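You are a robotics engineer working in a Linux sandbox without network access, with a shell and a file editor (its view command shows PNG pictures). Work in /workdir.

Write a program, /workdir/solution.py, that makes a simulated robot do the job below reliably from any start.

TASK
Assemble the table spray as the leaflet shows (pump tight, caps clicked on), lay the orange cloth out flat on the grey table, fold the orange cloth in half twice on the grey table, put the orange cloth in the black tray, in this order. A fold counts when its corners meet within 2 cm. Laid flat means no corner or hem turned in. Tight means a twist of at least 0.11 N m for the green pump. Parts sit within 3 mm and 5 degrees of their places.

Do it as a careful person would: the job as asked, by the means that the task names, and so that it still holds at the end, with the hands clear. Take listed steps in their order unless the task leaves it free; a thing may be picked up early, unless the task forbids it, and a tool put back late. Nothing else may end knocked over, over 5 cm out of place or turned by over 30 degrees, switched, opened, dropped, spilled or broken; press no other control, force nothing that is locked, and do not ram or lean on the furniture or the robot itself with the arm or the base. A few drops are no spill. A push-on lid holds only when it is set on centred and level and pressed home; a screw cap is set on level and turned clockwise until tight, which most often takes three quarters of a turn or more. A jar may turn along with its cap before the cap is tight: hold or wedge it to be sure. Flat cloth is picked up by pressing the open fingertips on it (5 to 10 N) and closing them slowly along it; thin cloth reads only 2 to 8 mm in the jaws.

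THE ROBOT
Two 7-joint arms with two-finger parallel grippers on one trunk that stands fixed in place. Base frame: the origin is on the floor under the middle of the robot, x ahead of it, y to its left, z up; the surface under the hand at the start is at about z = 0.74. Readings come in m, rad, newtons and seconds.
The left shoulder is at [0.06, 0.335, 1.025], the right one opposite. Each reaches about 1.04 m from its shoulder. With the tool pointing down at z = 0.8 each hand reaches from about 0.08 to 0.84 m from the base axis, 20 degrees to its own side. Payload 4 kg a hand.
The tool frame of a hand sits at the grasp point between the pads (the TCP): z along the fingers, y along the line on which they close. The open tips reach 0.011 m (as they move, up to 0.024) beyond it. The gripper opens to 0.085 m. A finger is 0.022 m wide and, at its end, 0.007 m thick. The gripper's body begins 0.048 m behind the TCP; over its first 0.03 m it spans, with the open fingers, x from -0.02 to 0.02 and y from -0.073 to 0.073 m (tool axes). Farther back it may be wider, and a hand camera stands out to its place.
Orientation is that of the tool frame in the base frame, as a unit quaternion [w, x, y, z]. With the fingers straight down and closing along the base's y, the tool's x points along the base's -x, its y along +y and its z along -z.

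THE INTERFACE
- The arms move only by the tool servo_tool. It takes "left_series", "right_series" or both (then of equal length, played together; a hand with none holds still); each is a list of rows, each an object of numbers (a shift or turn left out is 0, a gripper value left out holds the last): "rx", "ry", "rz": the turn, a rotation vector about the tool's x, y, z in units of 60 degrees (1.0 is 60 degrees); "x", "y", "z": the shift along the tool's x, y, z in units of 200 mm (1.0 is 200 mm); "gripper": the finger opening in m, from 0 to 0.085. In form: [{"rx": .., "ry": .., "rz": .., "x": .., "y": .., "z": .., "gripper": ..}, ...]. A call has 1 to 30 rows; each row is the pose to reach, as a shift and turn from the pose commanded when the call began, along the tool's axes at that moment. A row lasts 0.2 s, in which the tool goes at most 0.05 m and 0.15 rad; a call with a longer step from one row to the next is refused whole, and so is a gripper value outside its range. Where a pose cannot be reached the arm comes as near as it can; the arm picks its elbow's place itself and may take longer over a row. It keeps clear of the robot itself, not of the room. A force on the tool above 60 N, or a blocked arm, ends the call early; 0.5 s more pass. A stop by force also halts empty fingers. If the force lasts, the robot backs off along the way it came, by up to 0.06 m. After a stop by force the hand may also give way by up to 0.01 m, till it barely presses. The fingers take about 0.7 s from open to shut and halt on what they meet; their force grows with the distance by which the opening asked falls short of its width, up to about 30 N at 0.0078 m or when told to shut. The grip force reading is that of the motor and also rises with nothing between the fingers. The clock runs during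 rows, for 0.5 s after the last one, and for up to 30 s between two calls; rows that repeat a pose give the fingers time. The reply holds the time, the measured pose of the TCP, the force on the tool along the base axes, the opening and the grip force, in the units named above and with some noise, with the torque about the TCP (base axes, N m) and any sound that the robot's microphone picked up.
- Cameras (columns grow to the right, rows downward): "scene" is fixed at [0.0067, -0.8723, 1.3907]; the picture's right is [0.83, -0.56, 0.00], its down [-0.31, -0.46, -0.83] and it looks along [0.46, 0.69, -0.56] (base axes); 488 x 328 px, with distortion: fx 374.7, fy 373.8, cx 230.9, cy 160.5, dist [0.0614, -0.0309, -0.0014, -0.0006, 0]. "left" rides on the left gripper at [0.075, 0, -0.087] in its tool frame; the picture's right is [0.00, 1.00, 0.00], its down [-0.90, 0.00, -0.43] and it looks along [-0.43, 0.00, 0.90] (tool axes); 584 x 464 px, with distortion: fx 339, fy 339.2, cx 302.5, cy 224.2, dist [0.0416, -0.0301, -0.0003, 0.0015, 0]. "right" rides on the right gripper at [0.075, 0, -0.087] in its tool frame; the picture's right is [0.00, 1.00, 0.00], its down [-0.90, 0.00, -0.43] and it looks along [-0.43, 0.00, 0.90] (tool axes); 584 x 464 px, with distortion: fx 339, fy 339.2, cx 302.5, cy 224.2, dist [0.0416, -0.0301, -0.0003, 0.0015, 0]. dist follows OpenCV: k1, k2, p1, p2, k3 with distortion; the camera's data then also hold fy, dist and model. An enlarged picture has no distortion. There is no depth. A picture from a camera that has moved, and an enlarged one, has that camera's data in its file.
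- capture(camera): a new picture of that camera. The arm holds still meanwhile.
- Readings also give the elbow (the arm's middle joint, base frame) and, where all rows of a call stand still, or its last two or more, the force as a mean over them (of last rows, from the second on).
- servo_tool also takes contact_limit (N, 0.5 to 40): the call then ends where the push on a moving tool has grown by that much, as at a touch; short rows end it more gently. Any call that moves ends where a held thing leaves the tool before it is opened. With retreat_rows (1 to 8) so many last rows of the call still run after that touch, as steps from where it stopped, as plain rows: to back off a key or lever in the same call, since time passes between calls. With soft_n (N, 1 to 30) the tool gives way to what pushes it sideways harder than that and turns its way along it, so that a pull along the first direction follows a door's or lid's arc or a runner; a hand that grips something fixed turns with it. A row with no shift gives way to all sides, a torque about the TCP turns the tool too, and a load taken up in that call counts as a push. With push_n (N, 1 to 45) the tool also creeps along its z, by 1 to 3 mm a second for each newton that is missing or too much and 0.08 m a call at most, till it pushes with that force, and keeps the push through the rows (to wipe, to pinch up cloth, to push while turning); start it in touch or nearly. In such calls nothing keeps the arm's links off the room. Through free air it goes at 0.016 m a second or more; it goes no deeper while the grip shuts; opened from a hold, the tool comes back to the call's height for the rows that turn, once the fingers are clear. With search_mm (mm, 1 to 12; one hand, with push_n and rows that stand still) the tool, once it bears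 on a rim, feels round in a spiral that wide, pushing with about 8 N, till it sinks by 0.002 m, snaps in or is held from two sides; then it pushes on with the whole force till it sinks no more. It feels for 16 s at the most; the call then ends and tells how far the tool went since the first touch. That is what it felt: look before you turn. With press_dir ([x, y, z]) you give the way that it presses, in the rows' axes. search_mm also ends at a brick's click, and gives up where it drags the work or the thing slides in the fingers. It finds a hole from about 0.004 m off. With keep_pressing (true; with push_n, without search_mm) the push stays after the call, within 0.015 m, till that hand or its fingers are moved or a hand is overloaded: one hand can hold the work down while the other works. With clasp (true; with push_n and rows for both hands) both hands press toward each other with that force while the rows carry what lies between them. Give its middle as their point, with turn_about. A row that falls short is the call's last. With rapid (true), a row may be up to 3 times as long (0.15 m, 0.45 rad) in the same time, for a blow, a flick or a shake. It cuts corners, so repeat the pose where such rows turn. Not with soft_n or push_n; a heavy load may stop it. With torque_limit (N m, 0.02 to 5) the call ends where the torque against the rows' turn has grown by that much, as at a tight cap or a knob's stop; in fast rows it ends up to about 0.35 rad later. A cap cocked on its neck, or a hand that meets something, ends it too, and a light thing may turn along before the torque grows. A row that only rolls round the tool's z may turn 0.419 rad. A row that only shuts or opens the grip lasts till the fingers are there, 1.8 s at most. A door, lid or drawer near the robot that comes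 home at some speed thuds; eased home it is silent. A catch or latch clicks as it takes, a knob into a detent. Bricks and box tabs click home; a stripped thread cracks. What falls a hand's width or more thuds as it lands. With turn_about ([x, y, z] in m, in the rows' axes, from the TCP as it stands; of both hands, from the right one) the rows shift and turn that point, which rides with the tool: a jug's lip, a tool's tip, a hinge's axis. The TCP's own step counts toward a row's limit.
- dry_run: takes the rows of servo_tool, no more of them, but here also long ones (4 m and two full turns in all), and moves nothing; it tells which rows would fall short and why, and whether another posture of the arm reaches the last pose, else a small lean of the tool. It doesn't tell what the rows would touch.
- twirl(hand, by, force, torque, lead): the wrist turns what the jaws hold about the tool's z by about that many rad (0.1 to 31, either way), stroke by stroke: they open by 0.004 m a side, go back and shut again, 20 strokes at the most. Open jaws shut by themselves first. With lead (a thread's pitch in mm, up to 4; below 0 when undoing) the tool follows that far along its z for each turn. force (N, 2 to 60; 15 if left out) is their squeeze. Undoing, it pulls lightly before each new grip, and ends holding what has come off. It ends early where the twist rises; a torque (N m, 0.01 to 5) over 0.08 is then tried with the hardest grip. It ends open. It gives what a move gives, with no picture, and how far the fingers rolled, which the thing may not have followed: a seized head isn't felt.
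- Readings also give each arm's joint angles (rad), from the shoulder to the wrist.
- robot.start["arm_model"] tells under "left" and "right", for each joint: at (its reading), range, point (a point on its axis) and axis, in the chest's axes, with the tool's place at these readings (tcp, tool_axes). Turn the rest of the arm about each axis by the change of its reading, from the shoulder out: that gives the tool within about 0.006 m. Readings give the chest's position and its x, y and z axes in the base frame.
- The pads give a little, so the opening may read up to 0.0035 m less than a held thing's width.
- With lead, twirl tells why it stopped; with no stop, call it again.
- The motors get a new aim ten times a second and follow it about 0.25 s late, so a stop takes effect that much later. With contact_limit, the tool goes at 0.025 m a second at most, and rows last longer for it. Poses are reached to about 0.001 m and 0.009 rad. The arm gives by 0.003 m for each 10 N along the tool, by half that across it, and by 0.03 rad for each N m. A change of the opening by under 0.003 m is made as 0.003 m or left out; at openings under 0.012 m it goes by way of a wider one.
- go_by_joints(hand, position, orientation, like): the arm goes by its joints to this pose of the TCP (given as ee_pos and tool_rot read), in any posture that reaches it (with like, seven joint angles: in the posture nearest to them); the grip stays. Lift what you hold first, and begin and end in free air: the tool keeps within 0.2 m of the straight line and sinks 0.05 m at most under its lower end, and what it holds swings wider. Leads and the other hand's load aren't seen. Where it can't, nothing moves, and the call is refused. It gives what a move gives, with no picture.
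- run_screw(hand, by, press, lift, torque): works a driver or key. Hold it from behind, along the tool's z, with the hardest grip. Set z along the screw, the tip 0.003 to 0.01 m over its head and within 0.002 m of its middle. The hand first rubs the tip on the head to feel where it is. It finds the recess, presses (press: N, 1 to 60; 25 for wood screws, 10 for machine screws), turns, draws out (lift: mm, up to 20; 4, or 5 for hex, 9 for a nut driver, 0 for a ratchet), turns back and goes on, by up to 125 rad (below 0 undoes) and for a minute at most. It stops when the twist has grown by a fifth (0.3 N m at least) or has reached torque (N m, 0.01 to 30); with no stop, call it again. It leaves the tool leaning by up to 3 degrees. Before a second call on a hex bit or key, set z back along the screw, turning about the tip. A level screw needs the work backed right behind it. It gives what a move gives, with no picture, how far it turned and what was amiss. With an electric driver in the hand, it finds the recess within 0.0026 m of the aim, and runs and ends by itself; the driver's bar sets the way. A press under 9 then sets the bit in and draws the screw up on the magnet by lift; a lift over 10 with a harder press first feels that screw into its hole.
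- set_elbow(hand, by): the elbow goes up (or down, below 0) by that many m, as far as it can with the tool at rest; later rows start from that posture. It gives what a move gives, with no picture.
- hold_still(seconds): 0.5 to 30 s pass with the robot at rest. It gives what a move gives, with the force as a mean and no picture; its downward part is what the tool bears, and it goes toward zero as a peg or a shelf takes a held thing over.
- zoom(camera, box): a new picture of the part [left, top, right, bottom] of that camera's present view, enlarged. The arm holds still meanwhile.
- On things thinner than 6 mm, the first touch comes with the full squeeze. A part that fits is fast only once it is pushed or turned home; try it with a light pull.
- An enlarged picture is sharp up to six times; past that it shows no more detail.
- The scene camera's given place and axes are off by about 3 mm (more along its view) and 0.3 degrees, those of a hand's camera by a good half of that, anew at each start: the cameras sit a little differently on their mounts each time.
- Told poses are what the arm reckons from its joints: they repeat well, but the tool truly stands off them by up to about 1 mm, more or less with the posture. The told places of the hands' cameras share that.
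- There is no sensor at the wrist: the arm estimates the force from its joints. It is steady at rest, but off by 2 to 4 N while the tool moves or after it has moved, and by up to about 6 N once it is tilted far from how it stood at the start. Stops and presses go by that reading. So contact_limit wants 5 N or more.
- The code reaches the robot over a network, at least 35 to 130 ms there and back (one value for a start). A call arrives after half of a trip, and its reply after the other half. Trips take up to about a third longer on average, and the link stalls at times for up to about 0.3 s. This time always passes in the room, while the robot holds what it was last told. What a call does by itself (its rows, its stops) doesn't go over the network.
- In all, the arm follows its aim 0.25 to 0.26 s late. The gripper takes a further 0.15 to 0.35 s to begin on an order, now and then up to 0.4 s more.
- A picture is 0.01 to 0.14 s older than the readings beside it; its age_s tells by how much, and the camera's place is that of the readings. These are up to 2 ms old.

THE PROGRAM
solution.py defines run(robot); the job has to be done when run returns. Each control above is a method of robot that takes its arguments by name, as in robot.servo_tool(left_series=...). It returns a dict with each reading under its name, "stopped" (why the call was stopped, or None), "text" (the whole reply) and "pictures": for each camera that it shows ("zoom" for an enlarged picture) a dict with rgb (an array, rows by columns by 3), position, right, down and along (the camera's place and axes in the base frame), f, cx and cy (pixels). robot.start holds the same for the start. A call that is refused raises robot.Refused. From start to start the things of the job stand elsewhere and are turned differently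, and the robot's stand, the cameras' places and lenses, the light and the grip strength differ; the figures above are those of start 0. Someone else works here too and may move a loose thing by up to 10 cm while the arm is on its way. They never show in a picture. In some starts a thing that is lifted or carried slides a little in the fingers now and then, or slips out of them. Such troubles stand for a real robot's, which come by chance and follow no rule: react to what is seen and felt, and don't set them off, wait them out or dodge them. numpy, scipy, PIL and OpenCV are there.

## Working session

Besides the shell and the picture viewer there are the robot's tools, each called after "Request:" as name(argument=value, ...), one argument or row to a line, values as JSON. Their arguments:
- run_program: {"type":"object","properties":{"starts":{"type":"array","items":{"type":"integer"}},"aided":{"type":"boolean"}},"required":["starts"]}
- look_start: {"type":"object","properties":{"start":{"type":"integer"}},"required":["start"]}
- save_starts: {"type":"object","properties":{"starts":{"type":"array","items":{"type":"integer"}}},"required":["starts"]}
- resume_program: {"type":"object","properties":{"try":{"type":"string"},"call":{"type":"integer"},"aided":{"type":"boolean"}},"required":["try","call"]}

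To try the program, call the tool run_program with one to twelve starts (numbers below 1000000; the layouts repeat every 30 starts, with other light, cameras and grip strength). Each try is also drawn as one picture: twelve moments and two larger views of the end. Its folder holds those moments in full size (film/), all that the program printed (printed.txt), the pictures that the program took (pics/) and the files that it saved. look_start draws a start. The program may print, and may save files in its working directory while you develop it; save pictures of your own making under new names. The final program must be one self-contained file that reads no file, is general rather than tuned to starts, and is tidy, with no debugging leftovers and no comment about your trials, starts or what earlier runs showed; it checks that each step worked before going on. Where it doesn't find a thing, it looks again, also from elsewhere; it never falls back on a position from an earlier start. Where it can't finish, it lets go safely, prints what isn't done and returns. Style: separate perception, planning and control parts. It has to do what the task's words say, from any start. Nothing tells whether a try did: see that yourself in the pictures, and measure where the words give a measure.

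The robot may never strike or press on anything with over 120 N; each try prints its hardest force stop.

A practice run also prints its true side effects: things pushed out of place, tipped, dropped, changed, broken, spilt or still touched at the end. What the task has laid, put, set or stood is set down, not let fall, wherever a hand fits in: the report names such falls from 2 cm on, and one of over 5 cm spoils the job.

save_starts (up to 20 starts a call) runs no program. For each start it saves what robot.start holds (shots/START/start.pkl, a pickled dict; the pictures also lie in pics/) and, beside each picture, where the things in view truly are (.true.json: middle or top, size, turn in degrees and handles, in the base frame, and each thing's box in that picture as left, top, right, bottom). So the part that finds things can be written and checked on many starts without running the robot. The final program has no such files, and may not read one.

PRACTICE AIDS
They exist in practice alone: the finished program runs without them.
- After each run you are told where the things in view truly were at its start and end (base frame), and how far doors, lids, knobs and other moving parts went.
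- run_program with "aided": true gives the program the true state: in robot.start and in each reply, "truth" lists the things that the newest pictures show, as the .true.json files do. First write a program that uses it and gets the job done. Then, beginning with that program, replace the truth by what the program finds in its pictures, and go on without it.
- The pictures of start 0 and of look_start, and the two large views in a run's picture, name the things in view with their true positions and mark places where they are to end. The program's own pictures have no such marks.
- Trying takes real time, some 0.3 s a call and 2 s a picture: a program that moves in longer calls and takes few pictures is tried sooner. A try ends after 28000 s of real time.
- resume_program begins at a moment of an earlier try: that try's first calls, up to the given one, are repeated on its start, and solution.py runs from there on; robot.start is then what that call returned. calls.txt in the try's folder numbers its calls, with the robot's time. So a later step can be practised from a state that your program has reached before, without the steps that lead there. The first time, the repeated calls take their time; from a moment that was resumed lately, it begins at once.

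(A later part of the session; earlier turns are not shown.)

```bash
cd /workdir && cat src/32_plan_cloth.py src/34_plan_spray.py
```

```text
# ======================================================================================
# Planning: the cloth
# ======================================================================================

HEM_PINCH, RIDGE_PINCH = 0.04, 0.055              # the openings from which the pads close
HOLD_SPAN = 0.272                                 # between two hands that hold the ends of an edge
LAY_STROKE, RIDGE_STROKE = 0.32, 0.184            # how far the hands go while they lay the cloth down
RIDGE_HANG = 0.125                                # the length of the halves below the fingertips that hold a ridge


@dataclass(frozen=True)
class Pinch:
    """Where the pads close on the cloth: square to the line along, which points to the other hand."""
    xy: np.ndarray
    along: np.ndarray

    @property
    def yaws(self):
        return bearing(self.along), bearing(self.along) + 180.0


def fingertips(xy, height, yaw, lean=(0.0, 0.0), opening=0.0):
    return Pose(np.zeros(3), yaw, np.array(lean, float)).placing([0, 0, tip_reach(opening)], at(xy, height))


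def stroke(end, way, length, hanging, yaw, tilt=np.zeros(2), lean=0.0):
    """Poses that lay a hanging cloth down: its hem just touches and is drawn along, and the rest follows it."""
    marks = ((length, hanging + 0.04, lean), (length, hanging + 0.02, lean), (length - 0.045, hanging - 0.016, lean),
             (0.028, 0.022, 0.0), (0.0, 0.012, 0.0))
    return [fingertips(end - way * back, height, yaw, tilt - way * lean) for back, height, lean in marks]


def lay_stroke(mat, y, yaw, tilt, hanging=0.27):
    return stroke(np.array([mat.end, y]), AHEAD, LAY_STROKE, hanging, yaw, tilt, 15.0)


def keeps_wound(side, first, last):
    """Whether the wrist can make the turn from one pose to the other without going round the other way."""
    return abs(wrist_roll(side, last) - wrist_roll(side, first) - (last.yaw - first.yaw)) < 120


def route_fitness(side, route, opening, solids):
    return fitness(side, route, opening, solids) - (0.0 if keeps_wound(side, route[0], route[-1]) else 1.0)


def best_together(choices, opening, solids, enough=AMPLE):
    """Of each hand's possible routes, those that suit the room and each other best, with no more lean than helps."""
    def rate(side, route):
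        return min(route_fitness(side, route, opening, solids), enough) - 1e-4 * norm([route[0].lean, route[-1].lean])

    rated = {side: sorted(((rate(side, route), route) for route in routes), key=lambda option: -option[0])[:4]
             for side, routes in choices.items()}
    if len(rated) == 1:
        return best((score, {side: route}) for side, options in rated.items() for score, route in options)
    return best((min(a, b, pair_gap({"left": left, "right": right}, opening)), {"left": left, "right": right})
                for a, left in rated["left"] for b, right in rated["right"])


def plan_mat(edge, solids):
    """The patch that keeps the cloth and both hands farthest from everything."""
    def rate(mat):
        square = np.array([(x, y) for x in np.linspace(-1, 1, 7) for y in np.linspace(-1, 1, 7)]) * CLOTH_SIDE / 2
        room = min(float(solid.distance(on_table(mat.centre + square, 0.005)).min()) for solid in solids)
        on_top = mat.centre[0] - CLOTH_SIDE / 2 - edge
        hands = min(max(fitness(side, [*lay_stroke(mat, y, yaw, np.zeros(2))[::4],
                                       fingertips([mat.end - 0.23, y], 0.01, yaw, -AHEAD * 6)], HEM_PINCH, solids)
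                        for yaw in (90.0, 270.0)) for side, y in hang_places(mat, HOLD_SPAN, "left").items())
        return min(room, on_top, hands + 0.005, 0.02) + 0.1 * (min(room, 0.07) + min(on_top, 0.06) + hands)

    return best((rate(Mat(end, y)), Mat(end, y)) for y in np.arange(-0.3, 0.31, 0.015)
                for end in np.arange(0.0, 0.14, 0.015) + max(edge + 0.275, 0.17 + LAY_STROKE))[1]


def hem_pinch(cloth, index, way):
    """A pinch on the outline a little onward from index, one pad on the table and one well on the cloth."""
    for offset in np.arange(0.013, 0.04, 0.004):
        place = index + way * round(offset / STEP)
        along = unit(cloth.point(place + way * 12) - cloth.point(place - way * 3))
        inward = left_of(along) * way
        if cloth.depth(cloth.point(place) + inward * HEM_PINCH) > 0.006:
            break
    return Pinch(cloth.point(place) + inward * (HEM_PINCH / 2 - 0.003), along)


def hem_run(cloth, corner, way, corners):
    """How far the hem follows the outline from a corner, and whether it ends at the next corner."""
    bends, count = cloth.bends(0.012), len(cloth.outline)
    for steps in range(8, round(0.33 / STEP)):
        index = (corner + way * steps) % count
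        if index in corners:
            return steps * STEP, True
        if not cloth.hem[(index + way * np.arange(4)) % count].any() or bends[index] < -50:
            return steps * STEP, False
    return 0.24, False


def clutter(cloth, pinch):
    """From 0 to 1: how much of other layers' hems shows round a pinch."""
    return min(1.0, np.count_nonzero(np.linalg.norm(cloth.seams - pinch.xy, axis=1) < 0.03) / 40)


def ways_to_hold(cloth):
    """(worth, two pinches, the length of cloth between them), best first: a whole edge, then a corner and as much
    of its edge as shows, then any two places on the outline."""
    corners, holds = cloth.true_corners(), []
    for corner in corners:
        for way in (1, -1):
            run, closed = hem_run(cloth, corner, way, corners)
            for length in np.arange(run, 0.125, -0.025):
                pair = hem_pinch(cloth, corner, way), hem_pinch(cloth, corner + way * round(length / STEP), -way)
                whole_edge = closed and length == run and run > 0.2
                tuck = 0.0 if closed else max(0.0, length + 0.05 - run)     # where a hem ends, it may be turned under
                worth = (0.3 + min(length, 0.29) + 0.3 * whole_edge - 1.2 * tuck
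                         - 0.2 * sum(clutter(cloth, pinch) for pinch in pair))
                holds.append((worth, pair, HOLD_SPAN if whole_edge else min(length - 0.026, HOLD_SPAN)))
    places = sorted({*corners, *range(0, len(cloth.outline), 20)})
    for first in places:
        for second in places:
            apart = norm(cloth.point(first) - cloth.point(second))
            if 0.13 < apart < 0.26 and 0 < (second - first) % len(cloth.outline) < len(cloth.outline) / 2:
                pair = hem_pinch(cloth, first, 1), hem_pinch(cloth, second, -1)
                hems = cloth.hem[cloth.stretch(first, 0, 0.03)].mean() + cloth.hem[cloth.stretch(second, -0.03, 0)].mean()
                holds.append((0.1 * hems + 0.12 * (first in corners or second in corners) + 0.1 * apart, pair, apart))
    return sorted(holds, key=lambda hold: -hold[0])


def hang_places(mat, span, corner_side):
    """The y of each hand; the one with the corner stays at the mat's side, so that the rest falls onto the mat."""
    middle = mat.y + (HOLD_SPAN - span) / 2 * (1 if corner_side == "left" else -1)
    return {"left": middle + span / 2, "right": middle - span / 2}


@dataclass(frozen=True)
class Lay:
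    """Both hands' pinches, their attitudes while the cloth hangs, and the hand that has the corner."""
    pinches: dict
    hangs: dict
    span: float
    corner_side: str


def plan_lay(cloth, mat, solids, chance, stale, failed):
    """The best hold that the hands can take. Places where a pinch has failed are spurned; after stale lays that
    brought nothing, so is the edge that was just held, and chance has a say."""
    def spurned(pair):
        return (stale > 0 and min(pinch.xy[0] for pinch in pair) > mat.end - 0.06
                or sum(any(norm(pinch.xy - xy) < 0.025 for xy in failed) for pinch in pair) == 2)

    holds = [(worth + 0.08 * stale * chance.random() - 0.5 * spurned(pair), pair, span)
             for worth, pair, span in ways_to_hold(cloth)]
    plans = []
    for worth, pair, span in sorted(holds, key=lambda hold: -hold[0])[:24]:
        if plans and worth < best(plans)[0]:
            break
        for hands in (SIDES, SIDES[::-1]):
            places, choices = hang_places(mat, span, hands[0]), {}
            for side, pinch, other in zip(hands, pair, pair[::-1]):
                inward = -LEFTWARD if side == "left" else LEFTWARD
                turn = nearest_turn(bearing(inward) - bearing(pinch.along), 0.0)
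                choices[side] = [[fingertips(pinch.xy, 0.0, yaw, unit(other.xy - pinch.xy) * tilt, HEM_PINCH),
                                  *lay_stroke(mat, places[side], yaw + turn, inward * (12.0 if span < 0.2 else 0.0))[::4]]
                                 for yaw in pinch.yaws for tilt in (0.0, 15.0, -15.0)]
            score, routes = best_together(choices, HEM_PINCH, solids)
            swing = abs(nearest_turn(bearing(routes["left"][0].p - routes["right"][0].p), 90.0) - 90.0)
            if score > -0.004 and swing < 125:
                plans.append((worth + score - AMPLE - swing * 3e-4,
                              Lay({side: routes[side][0] for side in SIDES}, {side: routes[side][-1] for side in SIDES},
                                  span, hands[0])))
    return best(plans)[1]


def swing_round(held, goals):
    """Routes that raise the cloth and turn the line between the hands, without shortening it much on the way."""
    routes = {side: [] for side in SIDES}
    lines = [poses["left"].p[:2] - poses["right"].p[:2] for poses in (held, goals)]
    angles = nearest_turn(bearing(lines[0]), bearing(lines[1])), bearing(lines[1])
    for share, risen in ((0.0, 0.22), (0.33, 0.58), (0.66, 0.85), (1.0, 1.0)):
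        between = {side: held[side].toward(replace(goals[side], yaw=nearest_turn(
            goals[side].yaw, held[side].yaw + angles[1] - angles[0])), share) for side in SIDES}
        middle = (between["left"].p[:2] + between["right"].p[:2]) / 2
        arm = heading(angles[0] + share * (angles[1] - angles[0])) * norm(lines[1]) / 2
        for side, sign in zip(SIDES, (1, -1)):
            z = held[side].p[2] + risen * (goals[side].p[2] - held[side].p[2])
            routes[side].append(replace(between[side], p=np.r_[middle + sign * arm, z]))
    return routes


def spots_near_corners(cloth, chance):
    """Places a little inside the outline, mostly at corners first: a cloth that hangs from one falls open."""
    corners = chance.permutation(cloth.true_corners()) if chance.random() < 0.8 else []
    rim = [cloth.point(int(index)) for index in (*corners, *chance.permutation(len(cloth.outline))[:20])]
    return [xy + unit(cloth.centre - xy) * 0.042 for xy in rim]


def plan_draw_out(cloth, spots, mat, solids, hanging):
    """The route of one hand that takes the top layer at the first spot that it reaches, and draws it along the mat."""
    for xy in spots:
        margin, routes = best(best_together({side: [[fingertips(xy, 0.0, yaw, opening=HEM_PINCH),
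                                                     fingertips(xy, hanging - 0.02, yaw),
                                                     *lay_stroke(mat, mat.y, yaw, np.zeros(2), hanging)]
                                                    for yaw in np.arange(0.0, 360.0, 45.0)]}, HEM_PINCH, solids)
                              for side in SIDES)
        if margin > 0 and cloth.depth(xy) > 0.015:
            return routes
    raise Trouble("the cloth is out of reach")


@dataclass(frozen=True)
class Scoop:
    """How the cloth is taken by an edge: the inner pad presses it down and stays, the outer one comes to it."""
    opening: float
    outside: float                                # how far beyond the edge the outer pad comes down
    lean: float                                   # of the fingers, so that both pads bear
    flap: float = 0.0                             # how far the edge comes to lie beyond the pads, once turned over
    thickness: float = 0.0032                     # the least that the jaws read when they have every layer
    press: float = 8.0
    arc: float = 0.36

    @property
    def bite(self):
        return self.opening - self.outside - 0.004

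    def start(self, edge, outward, yaw):
        return fingertips(edge - outward * (self.opening / 2 - self.outside), 0.0, yaw, -outward * self.lean, self.opening)


END_SCOOP = Scoop(opening=0.044, outside=0.004, lean=4.0, flap=0.037)
SPINE_SCOOP = Scoop(opening=0.04, outside=0.006, lean=6.0)


def rectangle(middle, depth, width):
    return middle + np.array([(1, 1), (-1, 1), (-1, -1), (1, -1)]) * (depth / 2, width / 2)


def plan_first_fold(corners, mat, tray, solids):
    """(margin, routes): both hands pinch up a ridge across the middle, lift the cloth by it and lay it down where
    there is room for all that follows."""
    ends = [side_toward(corners, way)[0] for way in (LEFTWARD, -LEFTWARD)]
    across = unit(ends[0] - ends[1])

    def route(sign, way, spot, twist):
        offset = sign * (norm(ends[0] - ends[1]) / 2 - 0.016)
        first, yaw = np.mean(ends, axis=0) + across * offset - way * 0.0025, bearing(across) + twist
        return [fingertips(first, 0.0, yaw, opening=RIDGE_PINCH), fingertips(first, 0.03, yaw),
                fingertips(first, RIDGE_HANG + 0.04, yaw),
                *stroke(spot + way * 0.055 + LEFTWARD * offset, way, RIDGE_STROKE, RIDGE_HANG, nearest_turn(90.0 + twist, yaw))]

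    def rate(way, shift):
        spot, half = mat.centre + AHEAD * shift, CLOTH_SIDE / 2
        margin, routes = best_together({side: [route(sign, way, spot, twist) for twist in (0.0, 180.0)]
                                        for side, sign in zip(SIDES, (1, -1))}, RIDGE_PINCH, solids)
        second = plan_second_fold(rectangle(spot, half, CLOTH_SIDE), solids, END_SCOOP)[0]
        stowing = plan_stow(rectangle(spot + LEFTWARD * half / 2, half, half), -LEFTWARD, tray, solids, SPINE_SCOOP)[0]
        worth = min(margin, second, stowing, 0.004) + 0.05 * min(margin, second, stowing, 0.02) - 0.01 * abs(shift)
        return worth, (margin, routes)

    return best(rate(way, shift) for way in (AHEAD, -AHEAD) for shift in (0.0, 0.04, -0.04))[1]


def plan_second_fold(corners, solids, scoop):
    """(margin, (outward, routes)): one hand takes the middle of the strip's right end, which faces outward, and
    turns it over in an arch onto the left end."""
    (edge, outward, _), (goal, onward, _) = side_toward(corners, -LEFTWARD), side_toward(corners, LEFTWARD)
    first, last = edge - outward * scoop.bite, goal - onward * scoop.flap
    turn = nearest_turn(bearing(-onward) - bearing(outward), 0.0)

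    def route(yaw, lean):
        poses = [scoop.start(edge, outward, yaw)]
        for phase in np.linspace(0.0, math.pi, 11)[1:]:
            share = (1 - math.cos(phase)) / 4 + phase / (2 * math.pi)
            height = scoop.arc * norm(last - first) * math.sin(phase) + 0.014 * share
            poses.append(fingertips(first + (last - first) * share, height, yaw + turn * share,
                                    -outward * (scoop.lean + (lean - scoop.lean) * share)))
        return poses

    routes = [route(bearing(outward) + twist, lean) for twist in (90.0, -90.0) for lean in (0.0, 6.0, 12.0)]
    margin, chosen = best(best_together({side: routes}, scoop.opening, solids, 0.02) for side in SIDES[::-1])
    return margin, (outward, chosen)


def plan_stow(corners, spine_way, tray, solids, scoop):
    """(margin, (way, route)) for the right hand, which takes the folded cloth by its spine and draws it over the tray's
    rim, the rest trailing behind, until it lies in the middle."""
    spine, outward, depth = side_toward(corners, spine_way)

    def rate(way, twist):
        held, end = spine - outward * scoop.bite, tray.xy + way * (depth / 2 - scoop.bite + 0.004)
        yaw = bearing(outward) + twist
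        route = [scoop.start(spine, outward, yaw), fingertips(held, 0.03, yaw), fingertips(held + outward * 0.01, 0.07, yaw)]
        route += [fingertips(end - way * back, height, nearest_turn(bearing(way) + twist, yaw))
                  for back, height in ((0.16, 0.07), (0.1, 0.07), (0.05, 0.07), (0.012, 0.02), (0.0, 0.012))]
        opened = route[-1].shifted(np.r_[way * scoop.opening / 2, -0.008])
        margin = min(route_fitness("right", route, 0.0, solids), fitness("right", [route[0], opened], scoop.opening, solids))
        worth = min(margin, 0.004) + 0.002 * way @ unit(tray.xy - spine) - 1e-5 * abs(wrist_roll("right", route[0]))
        return worth, (margin, (way, route))

    ways = [heading(tray.angle + turn) for turn in (0, 90, 180, 270)]
    return best(rate(way, twist) for way in sorted(ways, key=lambda way: -way @ outward)[:2] for twist in (90.0, -90.0))[1]

# ======================================================================================
# Planning: the spray. The right hand holds the bottle from the side, the left one brings the parts.
# ======================================================================================

SIGHT_RANGE = 0.25                                # from the camera down to a mark that is measured
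HOLD_HEIGHT, HOLD_BEYOND = 0.056, 0.012           # the holding hand's TCP over the table; the bottle's axis ahead of it
YAWS = np.arange(0.0, 360.0, 15.0)


def sight_pose(xy, height, yaw):
    return Pose(np.zeros(3), yaw).placing(CAMERA_AT, at(xy, height + SIGHT_RANGE))


def grip_pose(part, xy, underside, yaw, tilt=0.0):
    """The left hand's pose with the upright part in it; a tilt turns the hand about the line on which it closes."""
    pads = at(xy, underside + part.grip - 0.02 + 0.011 * abs(math.sin(math.radians(tilt))))
    return Pose(np.zeros(3), yaw, heading(yaw) * tilt).placing([0, 0, 0.02], pads)


def open_for(part):
    return 2 * part.radius + 0.02


def beside(other, poses, opening):
    """The left hand's margin to the right one, which stands still at other."""
    if other is None:
        return AMPLE
    return min([AMPLE] + [arm_gap({"left": pose, "right": other}, opening) for pose in poses])


def plan_attitude(route, opening, solids, other=None, tilts=(0.0,)):
    """(margin, yaw, tilt) for the left hand, where route gives its poses for a yaw and a tilt."""
    def rate(yaw, tilt):
        poses = route(yaw, tilt)
        margin = min(fitness("left", poses, opening, solids), beside(other, poses, opening))
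        worth = min(margin, 0.02) - 2e-5 * abs(wrist_roll("left", poses[0])) - 0.0012 * abs(tilt)
        return worth, (margin, float(yaw), tilt)

    return best(rate(yaw, tilt) for tilt in tilts for yaw in YAWS)[1]


def plan_pick(part, room, other):
    """(margin, yaw, tilt) for measuring a part, taking it and carrying it to the bottle."""
    xy = room.places[part]
    margin, yaw, tilt = plan_attitude(
        lambda yaw, tilt: [grip_pose(part, xy, part.stands, yaw, tilt), sight_pose(xy, part.stands + part.mark_height, yaw)],
        open_for(part), room.solids([part]), other, (0.0,) if part is PUMP else (0.0, 12.0, -12.0))
    carried = [overhead("left", Pose(at(place, 0.1), yaw)).raised(0.025 - part.grip)
               for place in np.linspace(xy, room.places[BOTTLE], 5)[:-1]]
    return min(margin, beside(other, carried, 2 * part.radius)), yaw, tilt


def plan_fitting(part, room, other, tilt):
    """The yaw for measuring the bottle with the part in hand, and for setting the part on it."""
    def route(yaw, tilt):
        sight = sight_pose(room.places[BOTTLE], BOTTLE.height, yaw)
        return [grip_pose(part, room.places[BOTTLE], part.seat, yaw, tilt), sight, sight.raised(0.025 - part.grip)]

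    return plan_attitude(route, 2 * part.radius + 0.012, room.solids([BOTTLE]), other, (tilt,))[1]


def plan_hold(xy, room):
    """(margin, pose) for the right hand on a bottle at xy, its camera up and its arm far from the loose parts."""
    def rate(azimuth, dip):
        way = heading(azimuth)
        pose = Pose(at(xy - way * HOLD_BEYOND, HOLD_HEIGHT), azimuth + 180.0, way * (90.0 - dip))
        askew = abs(azimuth - bearing(pose.wrist - SHOULDER["right"]) - 8.0)
        margin = min(fitness("right", [pose.raised(rise) for rise in (0.0, 0.06, 0.19)], 0.085, solids),
                     (askew - 30.0) * 0.001)      # a level hand in line with its arm winds the wrist to its stops
        if margin > 0:
            margin = min(margin, max(beside(pose, [grip_pose(RING, xy, RING.seat, azimuth + turn)], 0.04)
                                     for turn in (90.0, 180.0, 270.0)))
        arm = np.linspace(pose.p, pose.wrist, 8)[2:, :2]
        apart = min([0.14] + [np.linalg.norm(arm - place, axis=1).min() for place in room.loose()])
        return min(margin, 0.008) + 0.04 * apart - 1e-4 * dip + 2e-5 * askew, (margin, pose)

    solids = room.obstacles([BOTTLE])
    return best(rate(azimuth, dip) for azimuth in np.arange(0.0, 161.0, 8.0) for dip in (10.0, 16.0))[1]


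def plan_shift(room, worth, count=12):
    """(goal, yaw) for carrying the bottle straight across free table, just off it, to the spot of most worth."""
    start, solids = room.places[BOTTLE], room.obstacles([BOTTLE])
    spots = grid((room.edge + 0.07, -0.1), (0.76, room.left_end - 0.06), 0.025).reshape(-1, 2)
    paths = on_table(np.linspace(start, spots, 30)[1:], 0.005)
    gaps = np.min([solid.distance(paths.reshape(-1, 3)) for solid in solids], axis=0).reshape(paths.shape[:2])
    free = (gaps.min(axis=0) > BOTTLE.radius + np.minimum(0.008, gaps[0].min() - BOTTLE.radius)) & (gaps[-1] > 0.055)
    underside = room.bottle_height - BOTTLE.height
    for spot in sorted(spots[free], key=lambda spot: -worth(spot))[:count]:
        margin, yaw, _ = plan_attitude(
            lambda yaw, _: [grip_pose(BOTTLE, xy, underside, yaw) for xy in np.linspace(start, spot, 4)], 0.06, solids)
        if margin > 0.003:
            yield spot, yaw


def plan_station(room):
    """Where to take the bottle so that the hands have room round it; None if they have that where it stands."""
    def roomy(xy):
        return min([0.1] + [norm(xy - place) for place in room.loose()])

    start = room.places[BOTTLE]
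    if plan_hold(start, room)[0] > 0.004 and roomy(start) > 0.06:
        return None
    return next(((spot, yaw) for spot, yaw in plan_shift(room, lambda spot: roomy(spot) - 0.1 * norm(spot - start), 80)
                 if plan_hold(spot, room)[0] > 0.008), None)
```

```bash
cd /workdir && cat src/40_control.py src/41_survey.py src/42_cloth_work.py
```

```text
# ======================================================================================
# Control
# ======================================================================================

MAX_ROWS = 30
FAST, GENTLE, SLOW = 0.045, 0.025, 0.008          # metres a row
TURN_STEP = 7.5                                   # degrees a row
EASY_POSTURE = [-0.5, 0.35, 0.0, 1.55, 0.0, 1.3, 0.3]   # of a parked arm: every joint far from its stops


class Arms:
    """Both arms, their grippers and the cameras."""

    def __init__(self, robot):
        self.robot = robot
        self.state = dict(robot.start)
        self.sounds = []
        self.busy = set()                         # hands that hold something down and must stay

    def call(self, control, **arguments):
        reply = getattr(self.robot, control)(**arguments)
        self.state.update(reply)
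        self.sounds.append(str(reply.get("heard", "")))
        return reply

    # ---- readings

    def pose(self, side):
        """The measured pose, its yaw counted so that it tells how far the wrist is wound up."""
        pose = Pose.from_reading(self.state[side + "_ee_pos"], self.state[side + "_tool_rot"])
        roll = math.degrees(self.state[side + "_joint angles"][6]) * (1 if side == "right" else -1)
        return replace(pose, yaw=nearest_turn(pose.yaw, neutral_yaw(side, pose) + roll))

    def opening(self, side):
        return self.state[side + "_opening"]

    def force(self, side):
        return np.array(self.state[side + "_wrist_force"])

    # ---- motion

    def play(self, tracks, grips=None, **options):
        """Runs through a list of poses for each hand, one a row; grips holds an opening or one for each row."""
        count = len(next(iter(tracks.values())))
        grips = {side: np.broadcast_to(grip, count) for side, grip in (grips or {}).items()}
        for first in range(0, count, MAX_ROWS):
            series = {}
            for side, track in tracks.items():
                rows = self._rows(self.pose(side), track[first:first + MAX_ROWS])
                for row, grip in zip(rows, grips[side][first:] if side in grips else ()):
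                    row["gripper"] = float(grip)
                series[side + "_series"] = rows
            reply = self.call("servo_tool", **series, **options)
            if reply["stopped"] or any("out of reach" in key for key in reply):
                break
        return reply

    @staticmethod
    def _rows(origin, poses):
        """Rows from origin through the poses; a step that is too long is cut down to what a row allows."""
        back, rows = origin.axes.T, []
        shift, turn = np.zeros(3), Rotation.identity()
        for pose in poses:
            step = back @ (pose.p - origin.p) - shift
            twist = (turn.inv() * Rotation.from_matrix(back @ pose.axes)).as_rotvec()
            shift = shift + step * min(1.0, 0.049 / max(norm(step), 1e-9))
            turn = turn * Rotation.from_rotvec(twist * min(1.0, 0.147 / max(norm(twist), 1e-9)))
            values = [*(shift / 0.2), *(turn.as_rotvec(degrees=True) / 60.0)]
            rows.append(dict(zip(("x", "y", "z", "rx", "ry", "rz"), map(float, values))))
        return rows

    def tracks(self, routes, speed, wound=False):
        """Poses, one a row, that take each hand through its waypoints, the hands in step."""
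        last = {side: self.pose(side) for side in routes}
        tracks = {side: [] for side in routes}
        for waypoints in zip(*routes.values()):
            goals = dict(zip(routes, waypoints))
            if not wound:
                goals = {side: replace(goal, yaw=neutral_yaw(side, goal) + wrist_roll(side, goal))
                         for side, goal in goals.items()}
            rows = max(max(norm(goal.p - last[side].p) / speed,
                           math.hypot(goal.yaw - last[side].yaw, norm(goal.lean - last[side].lean)) / TURN_STEP)
                       for side, goal in goals.items())
            rows = math.ceil(rows) if rows > 0.1 or not any(tracks.values()) else 0
            for side, goal in goals.items():
                tracks[side] += [last[side].toward(goal, (k + 1) / rows) for k in range(rows)]
            last = goals
        return tracks

    def move_all(self, routes, speed=FAST, grips=None, rest=0, **options):
        tracks = self.tracks(routes, speed)
        return self.play({side: track + track[-1:] * rest for side, track in tracks.items()}, grips, **options)

    def move(self, side, *waypoints, speed=FAST, grip=None, rest=0, **options):
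        return self.move_all({side: waypoints}, speed, None if grip is None else {side: grip}, rest, **options)

    def miss(self, side, goal):
        return norm(self.pose(side).p - goal.p)

    def reached(self, side, goal):
        return self.miss(side, goal) < 0.008 and norm(self.pose(side).axes - goal.axes) < 0.1

    def settle(self, side, goal, within=0.0004):
        """Corrects the last fraction of a millimetre."""
        for _ in range(3):
            if self.miss(side, goal) < within:
                break
            self.move(side, goal, speed=SLOW, rest=1)

    def stand(self, sides, grips, **options):
        """Rows without motion, one for each opening in grips."""
        return self.call("servo_tool", **{side + "_series": [{"gripper": float(grip)} for grip in grips]
                                          for side in sides}, **options)

    def grip(self, side, opening):
        self.stand([side], [opening])
        return self.opening(side)

    # ---- travel

    def raise_elbow(self, side):
        if self.state[side + "_elbow"][2] < elbow_place(side, self.pose(side))[2] - 0.004:
            self.call("set_elbow", hand=side, by=0.3)

    def wound_up(self, side):
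        joints = self.state[side + "_joint angles"]
        return max(map(abs, joints[:5:2])) > 2.0 or joints[5] < -0.1

    def unwind(self, side):
        """Parks the hand and brings its arm back to an easy posture."""
        rest = parked(side)
        self.travel({side: rest})
        x, y, z, w = map(float, Rotation.from_matrix(rest.axes).as_quat())
        try:
            self.call("go_by_joints", hand=side, position=rest.p.tolist(), orientation=[w, x, y, z], like=EASY_POSTURE)
        except self.robot.Refused as refusal:
            print(f"The {side} arm keeps its posture: {refusal}")

    def travel(self, goals, grip=None):
        """Moves by way of a height that clears what stands on the table. Two hands that go down together
        keep their elbows up, out of each other's way."""
        routes = {side: [overhead(side, self.pose(side)), overhead(side, goal), goal] for side, goal in goals.items()}
        grips = None if grip is None else dict.fromkeys(goals, grip)
        if len(goals) == 2 and min(goal.p[2] for goal in goals.values()) < TRAVEL_Z - 0.1:
            self.move_all({side: route[:2] for side, route in routes.items()}, grips=grips)
            for side in SIDES:
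                self.raise_elbow(side)
            routes = {side: route[1:] for side, route in routes.items()}
        self.move_all(routes, grips=grips)

    def go(self, goals, grip=None):
        """Parks idle hands and takes the others to their goals; tells whether they got there."""
        free = [side for side in SIDES if side not in self.busy]
        for side in filter(self.wound_up, free):
            self.unwind(side)
        for side in free:
            if side not in goals and self.miss(side, parked(side)) > 0.02:
                self.travel({side: parked(side)})
        for last in (False, True):
            self.travel(goals, grip)
            short = [side for side, goal in goals.items() if not self.reached(side, goal)]
            if last or not short:
                return not short
            for side in short:
                self.unwind(side)

    # ---- pictures

    def capture(self, side):
        return View(self.call("capture", camera=side)["pictures"][side])

    def zoom(self, side, view, points, margin):
        """An enlarged picture of the part of the present view that holds the points."""
        return View(self.call("zoom", camera=side, box=view.box_round(points, margin))["pictures"]["zoom"], view.grey)
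VIEW_SHIFTS = ((0.0, 0.0), (-0.06, 0.05), (0.04, 0.1))


def mirrored(pose):
    """The left hand's pose, and its like for the right hand."""
    return {"left": [pose], "right": [replace(pose, p=pose.p * [1, -1, 1])]}


def look_ahead(arms):
    """Finds the leaflet in pairs of pictures taken a little apart."""
    for x, z, lean in ((0.42, 1.08, 30.0), (0.46, 1.12, 20.0), (0.36, 1.05, 40.0)):
        views = []
        for y in (0.12, 0.24):
            arms.move_all(mirrored(Pose(np.array([x, y, z]), 0.0, AHEAD * lean)))
            views.append([arms.capture(side) for side in SIDES])
        leaflet = find_leaflet(np.vstack([stereo_points(*pair) for pair in zip(*views)]))
        if leaflet is not None:
            return leaflet
    raise Trouble("the leaflet is nowhere to be seen")


def look_down(arms, sides, shift=(0.0, 0.0)):
    """Pictures of each hand's half of the table."""
    views = {side: [] for side in sides}
    for spot in ((0.60, 0.36), (0.40, 0.38), (0.42, 0.15), (0.61, 0.15)):
        routes = mirrored(Pose(np.zeros(3), 180.0, AHEAD * 20).placing(CAMERA_AT, at(np.add(spot, shift), 0.44)))
        arms.go({side: routes[side][0] for side in sides})
        for side in sides:
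            views[side].append(arms.capture(side))
    return views


def note_part(room, views, part, mark=None, height=None, ruled_out=()):
    """Notes where the part, or the mark on top of it, shows most clearly, if that is clear enough."""
    solids = [room.leaflet] + [Post(xy, 0.02, 0.0) for xy in ruled_out]
    clearness, xy = find_part(views, mark or part, (room.edge, -0.12), (0.8, 0.62), solids, height)
    if clearness > CLEAR_MARK:
        room.note(part, xy)


def survey(arms):
    leaflet = look_ahead(arms)
    for shift in VIEW_SHIFTS:
        views = look_down(arms, SIDES, shift)
        every = views["left"] + views["right"]
        room = Room(find_edge(every, AHEAD, 0.1, 0.5), -(find_edge(every, -LEFTWARD, -0.75, -0.4) or -0.65), leaflet)
        clearness, room.tray = best(find_tray(view) for view in views["right"])
        room.cloth = best((cloth.whole + cloth.area, cloth) for cloth in map(find_cloth, every) if cloth is not None)[1]
        if room.edge and room.cloth and clearness > CLEAR_TRAY:
            for part in PARTS:
                note_part(room, views["left"], part)
            if BOTTLE in room.places and PUMP in room.places:
                return room
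    raise Trouble("not all of the job's things are to be seen")


class ClothWork:
    """Lays the cloth flat, folds it twice and puts it in the tray."""

    def __init__(self, arms, room):
        self.arms, self.room, self.mat = arms, room, room.mat
        self.place = room.cloth.centre            # where to look for the cloth
        self.spine = -LEFTWARD                    # the way that the second fold's crease faces
        self.chance = np.random.default_rng(0)

    @property
    def solids(self):
        return [replace(solid, hollow=True) if solid is self.room.tray else solid for solid in self.room.solids()]

    @property
    def corners(self):
        return self.room.cloth.quadrangle()[0]

    # ---- looking

    def look(self, height=0.5, level=0.004):
        """Notes the whole cloth, as seen from straight above."""
        for spot in [self.place] + [self.place + 0.15 * heading(angle) for angle in (0, 90, 180, 270)]:
            for _ in range(3):
                side, pose = plan_view(spot, height, self.solids)
                self.arms.go({side: pose}, 0.085)
                view = self.arms.capture(side)
                cloth = find_cloth(view, level)
                if cloth is None:
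                    break
                if cloth.whole and norm(cloth.centre - spot) < 0.05:
                    close = find_cloth(self.arms.zoom(side, view, on_table(cloth.outline), 14), level)
                    cloth = close if close is not None and close.whole else cloth
                    break
                spot, height = cloth.centre, height if cloth.whole else 0.55
            if cloth is not None:
                self.place, self.room.cloth = cloth.centre, cloth
                return cloth
        raise Trouble("the cloth is nowhere to be seen")

    def look_at_tray(self):
        for spot in [self.room.tray.xy + shift for shift in ((0.0, 0.0), (0.05, -0.08), (0.05, 0.08))]:
            self.arms.go({"right": plan_view(spot, 0.44, self.solids, ["right"])[1]}, 0.085)
            clearness, tray = find_tray(self.arms.capture("right"))
            if clearness > CLEAR_TRAY:
                self.room.tray = tray
                return
        raise Trouble("the tray is nowhere to be seen")

    # ---- taking hold and letting go

    def slide_jaws(self, sides, openings, outward, press):
        """Changes the opening with the pads pressed down. The pad that is farther from outward stays in its place;
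        with no outward, both move. Tells whether that ran to its end."""
        arms, tracks = self.arms, {}
        for side in sides:
            pose, first = arms.pose(side), max(arms.opening(side), 0.008)
            tracks[side] = [pose.shifted(np.r_[outward, 0.0] * (max(opening, 0.008) - first) / 2) for opening in openings]
        return not arms.play(tracks, dict.fromkeys(sides, openings), push_n=press)["stopped"]

    def pinch(self, poses, opening, press, outward=(0.0, 0.0), thickness=0.0007):
        """Presses the open pads on the cloth and closes them along it; tells whether each hand has enough of it.
        If not, the hands are empty again."""
        arms = self.arms
        if not arms.go({side: pose.raised(0.05) for side, pose in poses.items()}, opening):
            return False
        arms.move_all({side: [pose.raised(0.01)] for side, pose in poses.items()}, speed=0.012, contact_limit=15)
        if all(arms.reached(side, pose.raised(0.01)) for side, pose in poses.items()):
            arms.stand(poses, [opening] * 7, push_n=press)
            if not self.slide_jaws(poses, [*np.arange(opening, 0.012, -0.004)[1:], 0.0, 0.0, 0.0, 0.0], outward, press):
                arms.stand(poses, [0.0] * 4, push_n=press)
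            if all(arms.opening(side) > thickness for side in poses):
                return True
            self.slide_jaws(poses, np.linspace(0.013, opening, 8), outward, 4.0)
        self.let_go(poses, opening)
        return False

    def scoop_up(self, routes, outward, scoop):
        return self.pinch({side: route[0] for side, route in routes.items()}, scoop.opening, scoop.press, outward,
                          scoop.thickness)

    def let_go(self, sides, opening):
        arms = self.arms
        arms.stand(sides, [opening])
        backed = {side: arms.pose(side).shifted(-0.035 * arms.pose(side).axes[:, 2]) for side in sides}
        arms.move_all({side: [pose, pose.raised(0.06)] for side, pose in backed.items()}, speed=0.015)

    def draw_down(self, routes, speed, opening=0.055):
        """Runs routes that end in a stroke, with a rest for the cloth to hang still, and lets go."""
        self.arms.move_all({side: route[:-4] for side, route in routes.items()}, speed=0.016, rest=2)
        self.arms.move_all({side: route[-4:] for side, route in routes.items()}, speed=speed)
        self.place = np.mean([(route[-1].p + 0.5 * route[-4].p)[:2] / 1.5 for route in routes.values()], axis=0)
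        self.let_go(routes, opening)

    # ---- laying it flat

    def stretch(self, hang, span, most):
        """Moves the hands apart until the cloth between them is taut; gives their distance then."""
        arms = self.arms
        for _ in range(3):
            arms.move_all(hang(most), speed=0.004, contact_limit=5)
            line = arms.pose("left").p - arms.pose("right").p
            span = min(most, span + norm(line) - norm(hang(span)["left"][0].p - hang(span)["right"][0].p))
            if (arms.force("right") - arms.force("left")) @ unit(line) > 3.0 or span > most - 0.004:
                break
        return span - 0.004

    def lay(self, plan):
        """Lifts the cloth by two places, lets it hang and draws it down onto the mat; tells whether it got hold."""
        arms, mat = self.arms, self.mat
        if not self.pinch(plan.pinches, HEM_PINCH, 7.0):
            return False
        held = {side: arms.pose(side) for side in SIDES}
        slack = max(min(norm(held["left"].p[:2] - held["right"].p[:2]), plan.span) - 0.015, 0.11)

        def hang(span):
            return {side: [fingertips([mat.end - LAY_STROKE + 0.08, y + sign * (span - plan.span) / 2], 0.34,
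                                      plan.hangs[side].yaw, plan.hangs[side].lean)]
                    for sign, (side, y) in zip((1, -1), hang_places(mat, plan.span, plan.corner_side).items())}

        arms.move_all(swing_round(held, {side: poses[0] for side, poses in hang(slack).items()}), speed=0.03)
        span = self.stretch(hang, slack, min(plan.span + 0.06, 0.29))
        hanging = 0.27 + 0.35 * max(0.0, HOLD_SPAN - span)
        self.draw_down({side: lay_stroke(mat, y, plan.hangs[side].yaw, plan.hangs[side].lean, hanging)
                        for side, y in hang_places(mat, span, plan.corner_side).items()}, 0.016)
        return True

    def draw_out(self, spots, mat, hanging):
        routes = plan_draw_out(self.room.cloth, spots, mat, self.solids, hanging)
        held = self.pinch({side: route[0] for side, route in routes.items()}, HEM_PINCH, 5.0)
        if held:
            self.draw_down({side: route[1:] for side, route in routes.items()}, 0.02)
        return held

    def shake_out(self):
        """Lets the cloth hang from one layer, so that the others part from it."""
        for _ in range(3):
            if self.draw_out(spots_near_corners(self.room.cloth, self.chance), self.mat, 0.32):
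                return
            self.look()

    def move_aside(self):
        """Lifts the cloth by its middle and puts it down beside the tray."""
        tray = self.room.tray
        rim = tray.xy[1] + TRAY_HALF * np.abs(heading(tray.angle)).sum()
        for _ in range(3):
            spots = self.look().outline.mean(axis=0) + self.chance.uniform(-0.002, 0.002, (20, 2)) * np.arange(20)[:, None]
            if self.draw_out(spots, Mat(self.mat.end - 0.02, rim + 0.07), 0.26):
                break
        self.look()

    def flatten(self):
        """Lays the cloth out again and again until it is flat; when that brings nothing, shakes it out."""
        stale, largest, failed = 0, 0.0, []
        for _ in range(30):
            cloth = self.look()
            if lies_flat(cloth):
                return
            stale, largest = 0 if cloth.area > largest + 0.004 else stale + 1, max(largest, cloth.area)
            plan = plan_lay(cloth, self.mat, self.solids, self.chance, stale, failed) if stale < 3 else None
            if plan is None:
                self.shake_out()
                stale, largest, failed = 0, 0.0, []
            else:
                failed = [] if self.lay(plan) else failed + [pose.p[:2] for pose in plan.pinches.values()]
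        raise Trouble("the cloth does not come to lie flat")

    # ---- folding it and putting it away

    def fold_once(self):
        margin, routes = plan_first_fold(self.corners, self.mat, self.room.tray, self.solids)
        if margin > -0.004 and self.pinch({side: route[0] for side, route in routes.items()}, RIDGE_PINCH, 10.0):
            self.draw_down({side: route[1:] for side, route in routes.items()}, 0.011, 0.03)
        return self.look(0.44, 0.005)

    def fold_again(self):
        margin, (outward, routes) = plan_second_fold(self.corners, self.solids, END_SCOOP)
        if margin > -0.007 and self.scoop_up(routes, outward, END_SCOOP):
            self.arms.move_all({side: route[1:] for side, route in routes.items()}, speed=0.012, rest=1)
            self.let_go(routes, 0.07)
            self.place, self.spine = self.place - outward * CLOTH_SIDE / 4, outward
        return self.look(0.32, 0.01)

    def stow(self):
        arms, scoop = self.arms, SPINE_SCOOP
        margin, (way, route) = plan_stow(self.corners, self.spine, self.room.tray, self.solids, scoop)
        if margin > -0.004 and self.scoop_up({"right": route}, side_toward(self.corners, self.spine)[1], scoop):
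            arms.move("right", *route[1:4], speed=0.016)
            arms.move("right", *route[4:], speed=SLOW)
            arms.stand(["right"], [0.0] * 5, push_n=4.0)
            self.slide_jaws(["right"], [*np.arange(0.013, scoop.opening, 0.004), scoop.opening, scoop.opening], way, 4.0)
            self.let_go(["right"], scoop.opening)
            self.place = self.room.tray.xy
        return self.look(0.32, 0.012)
```

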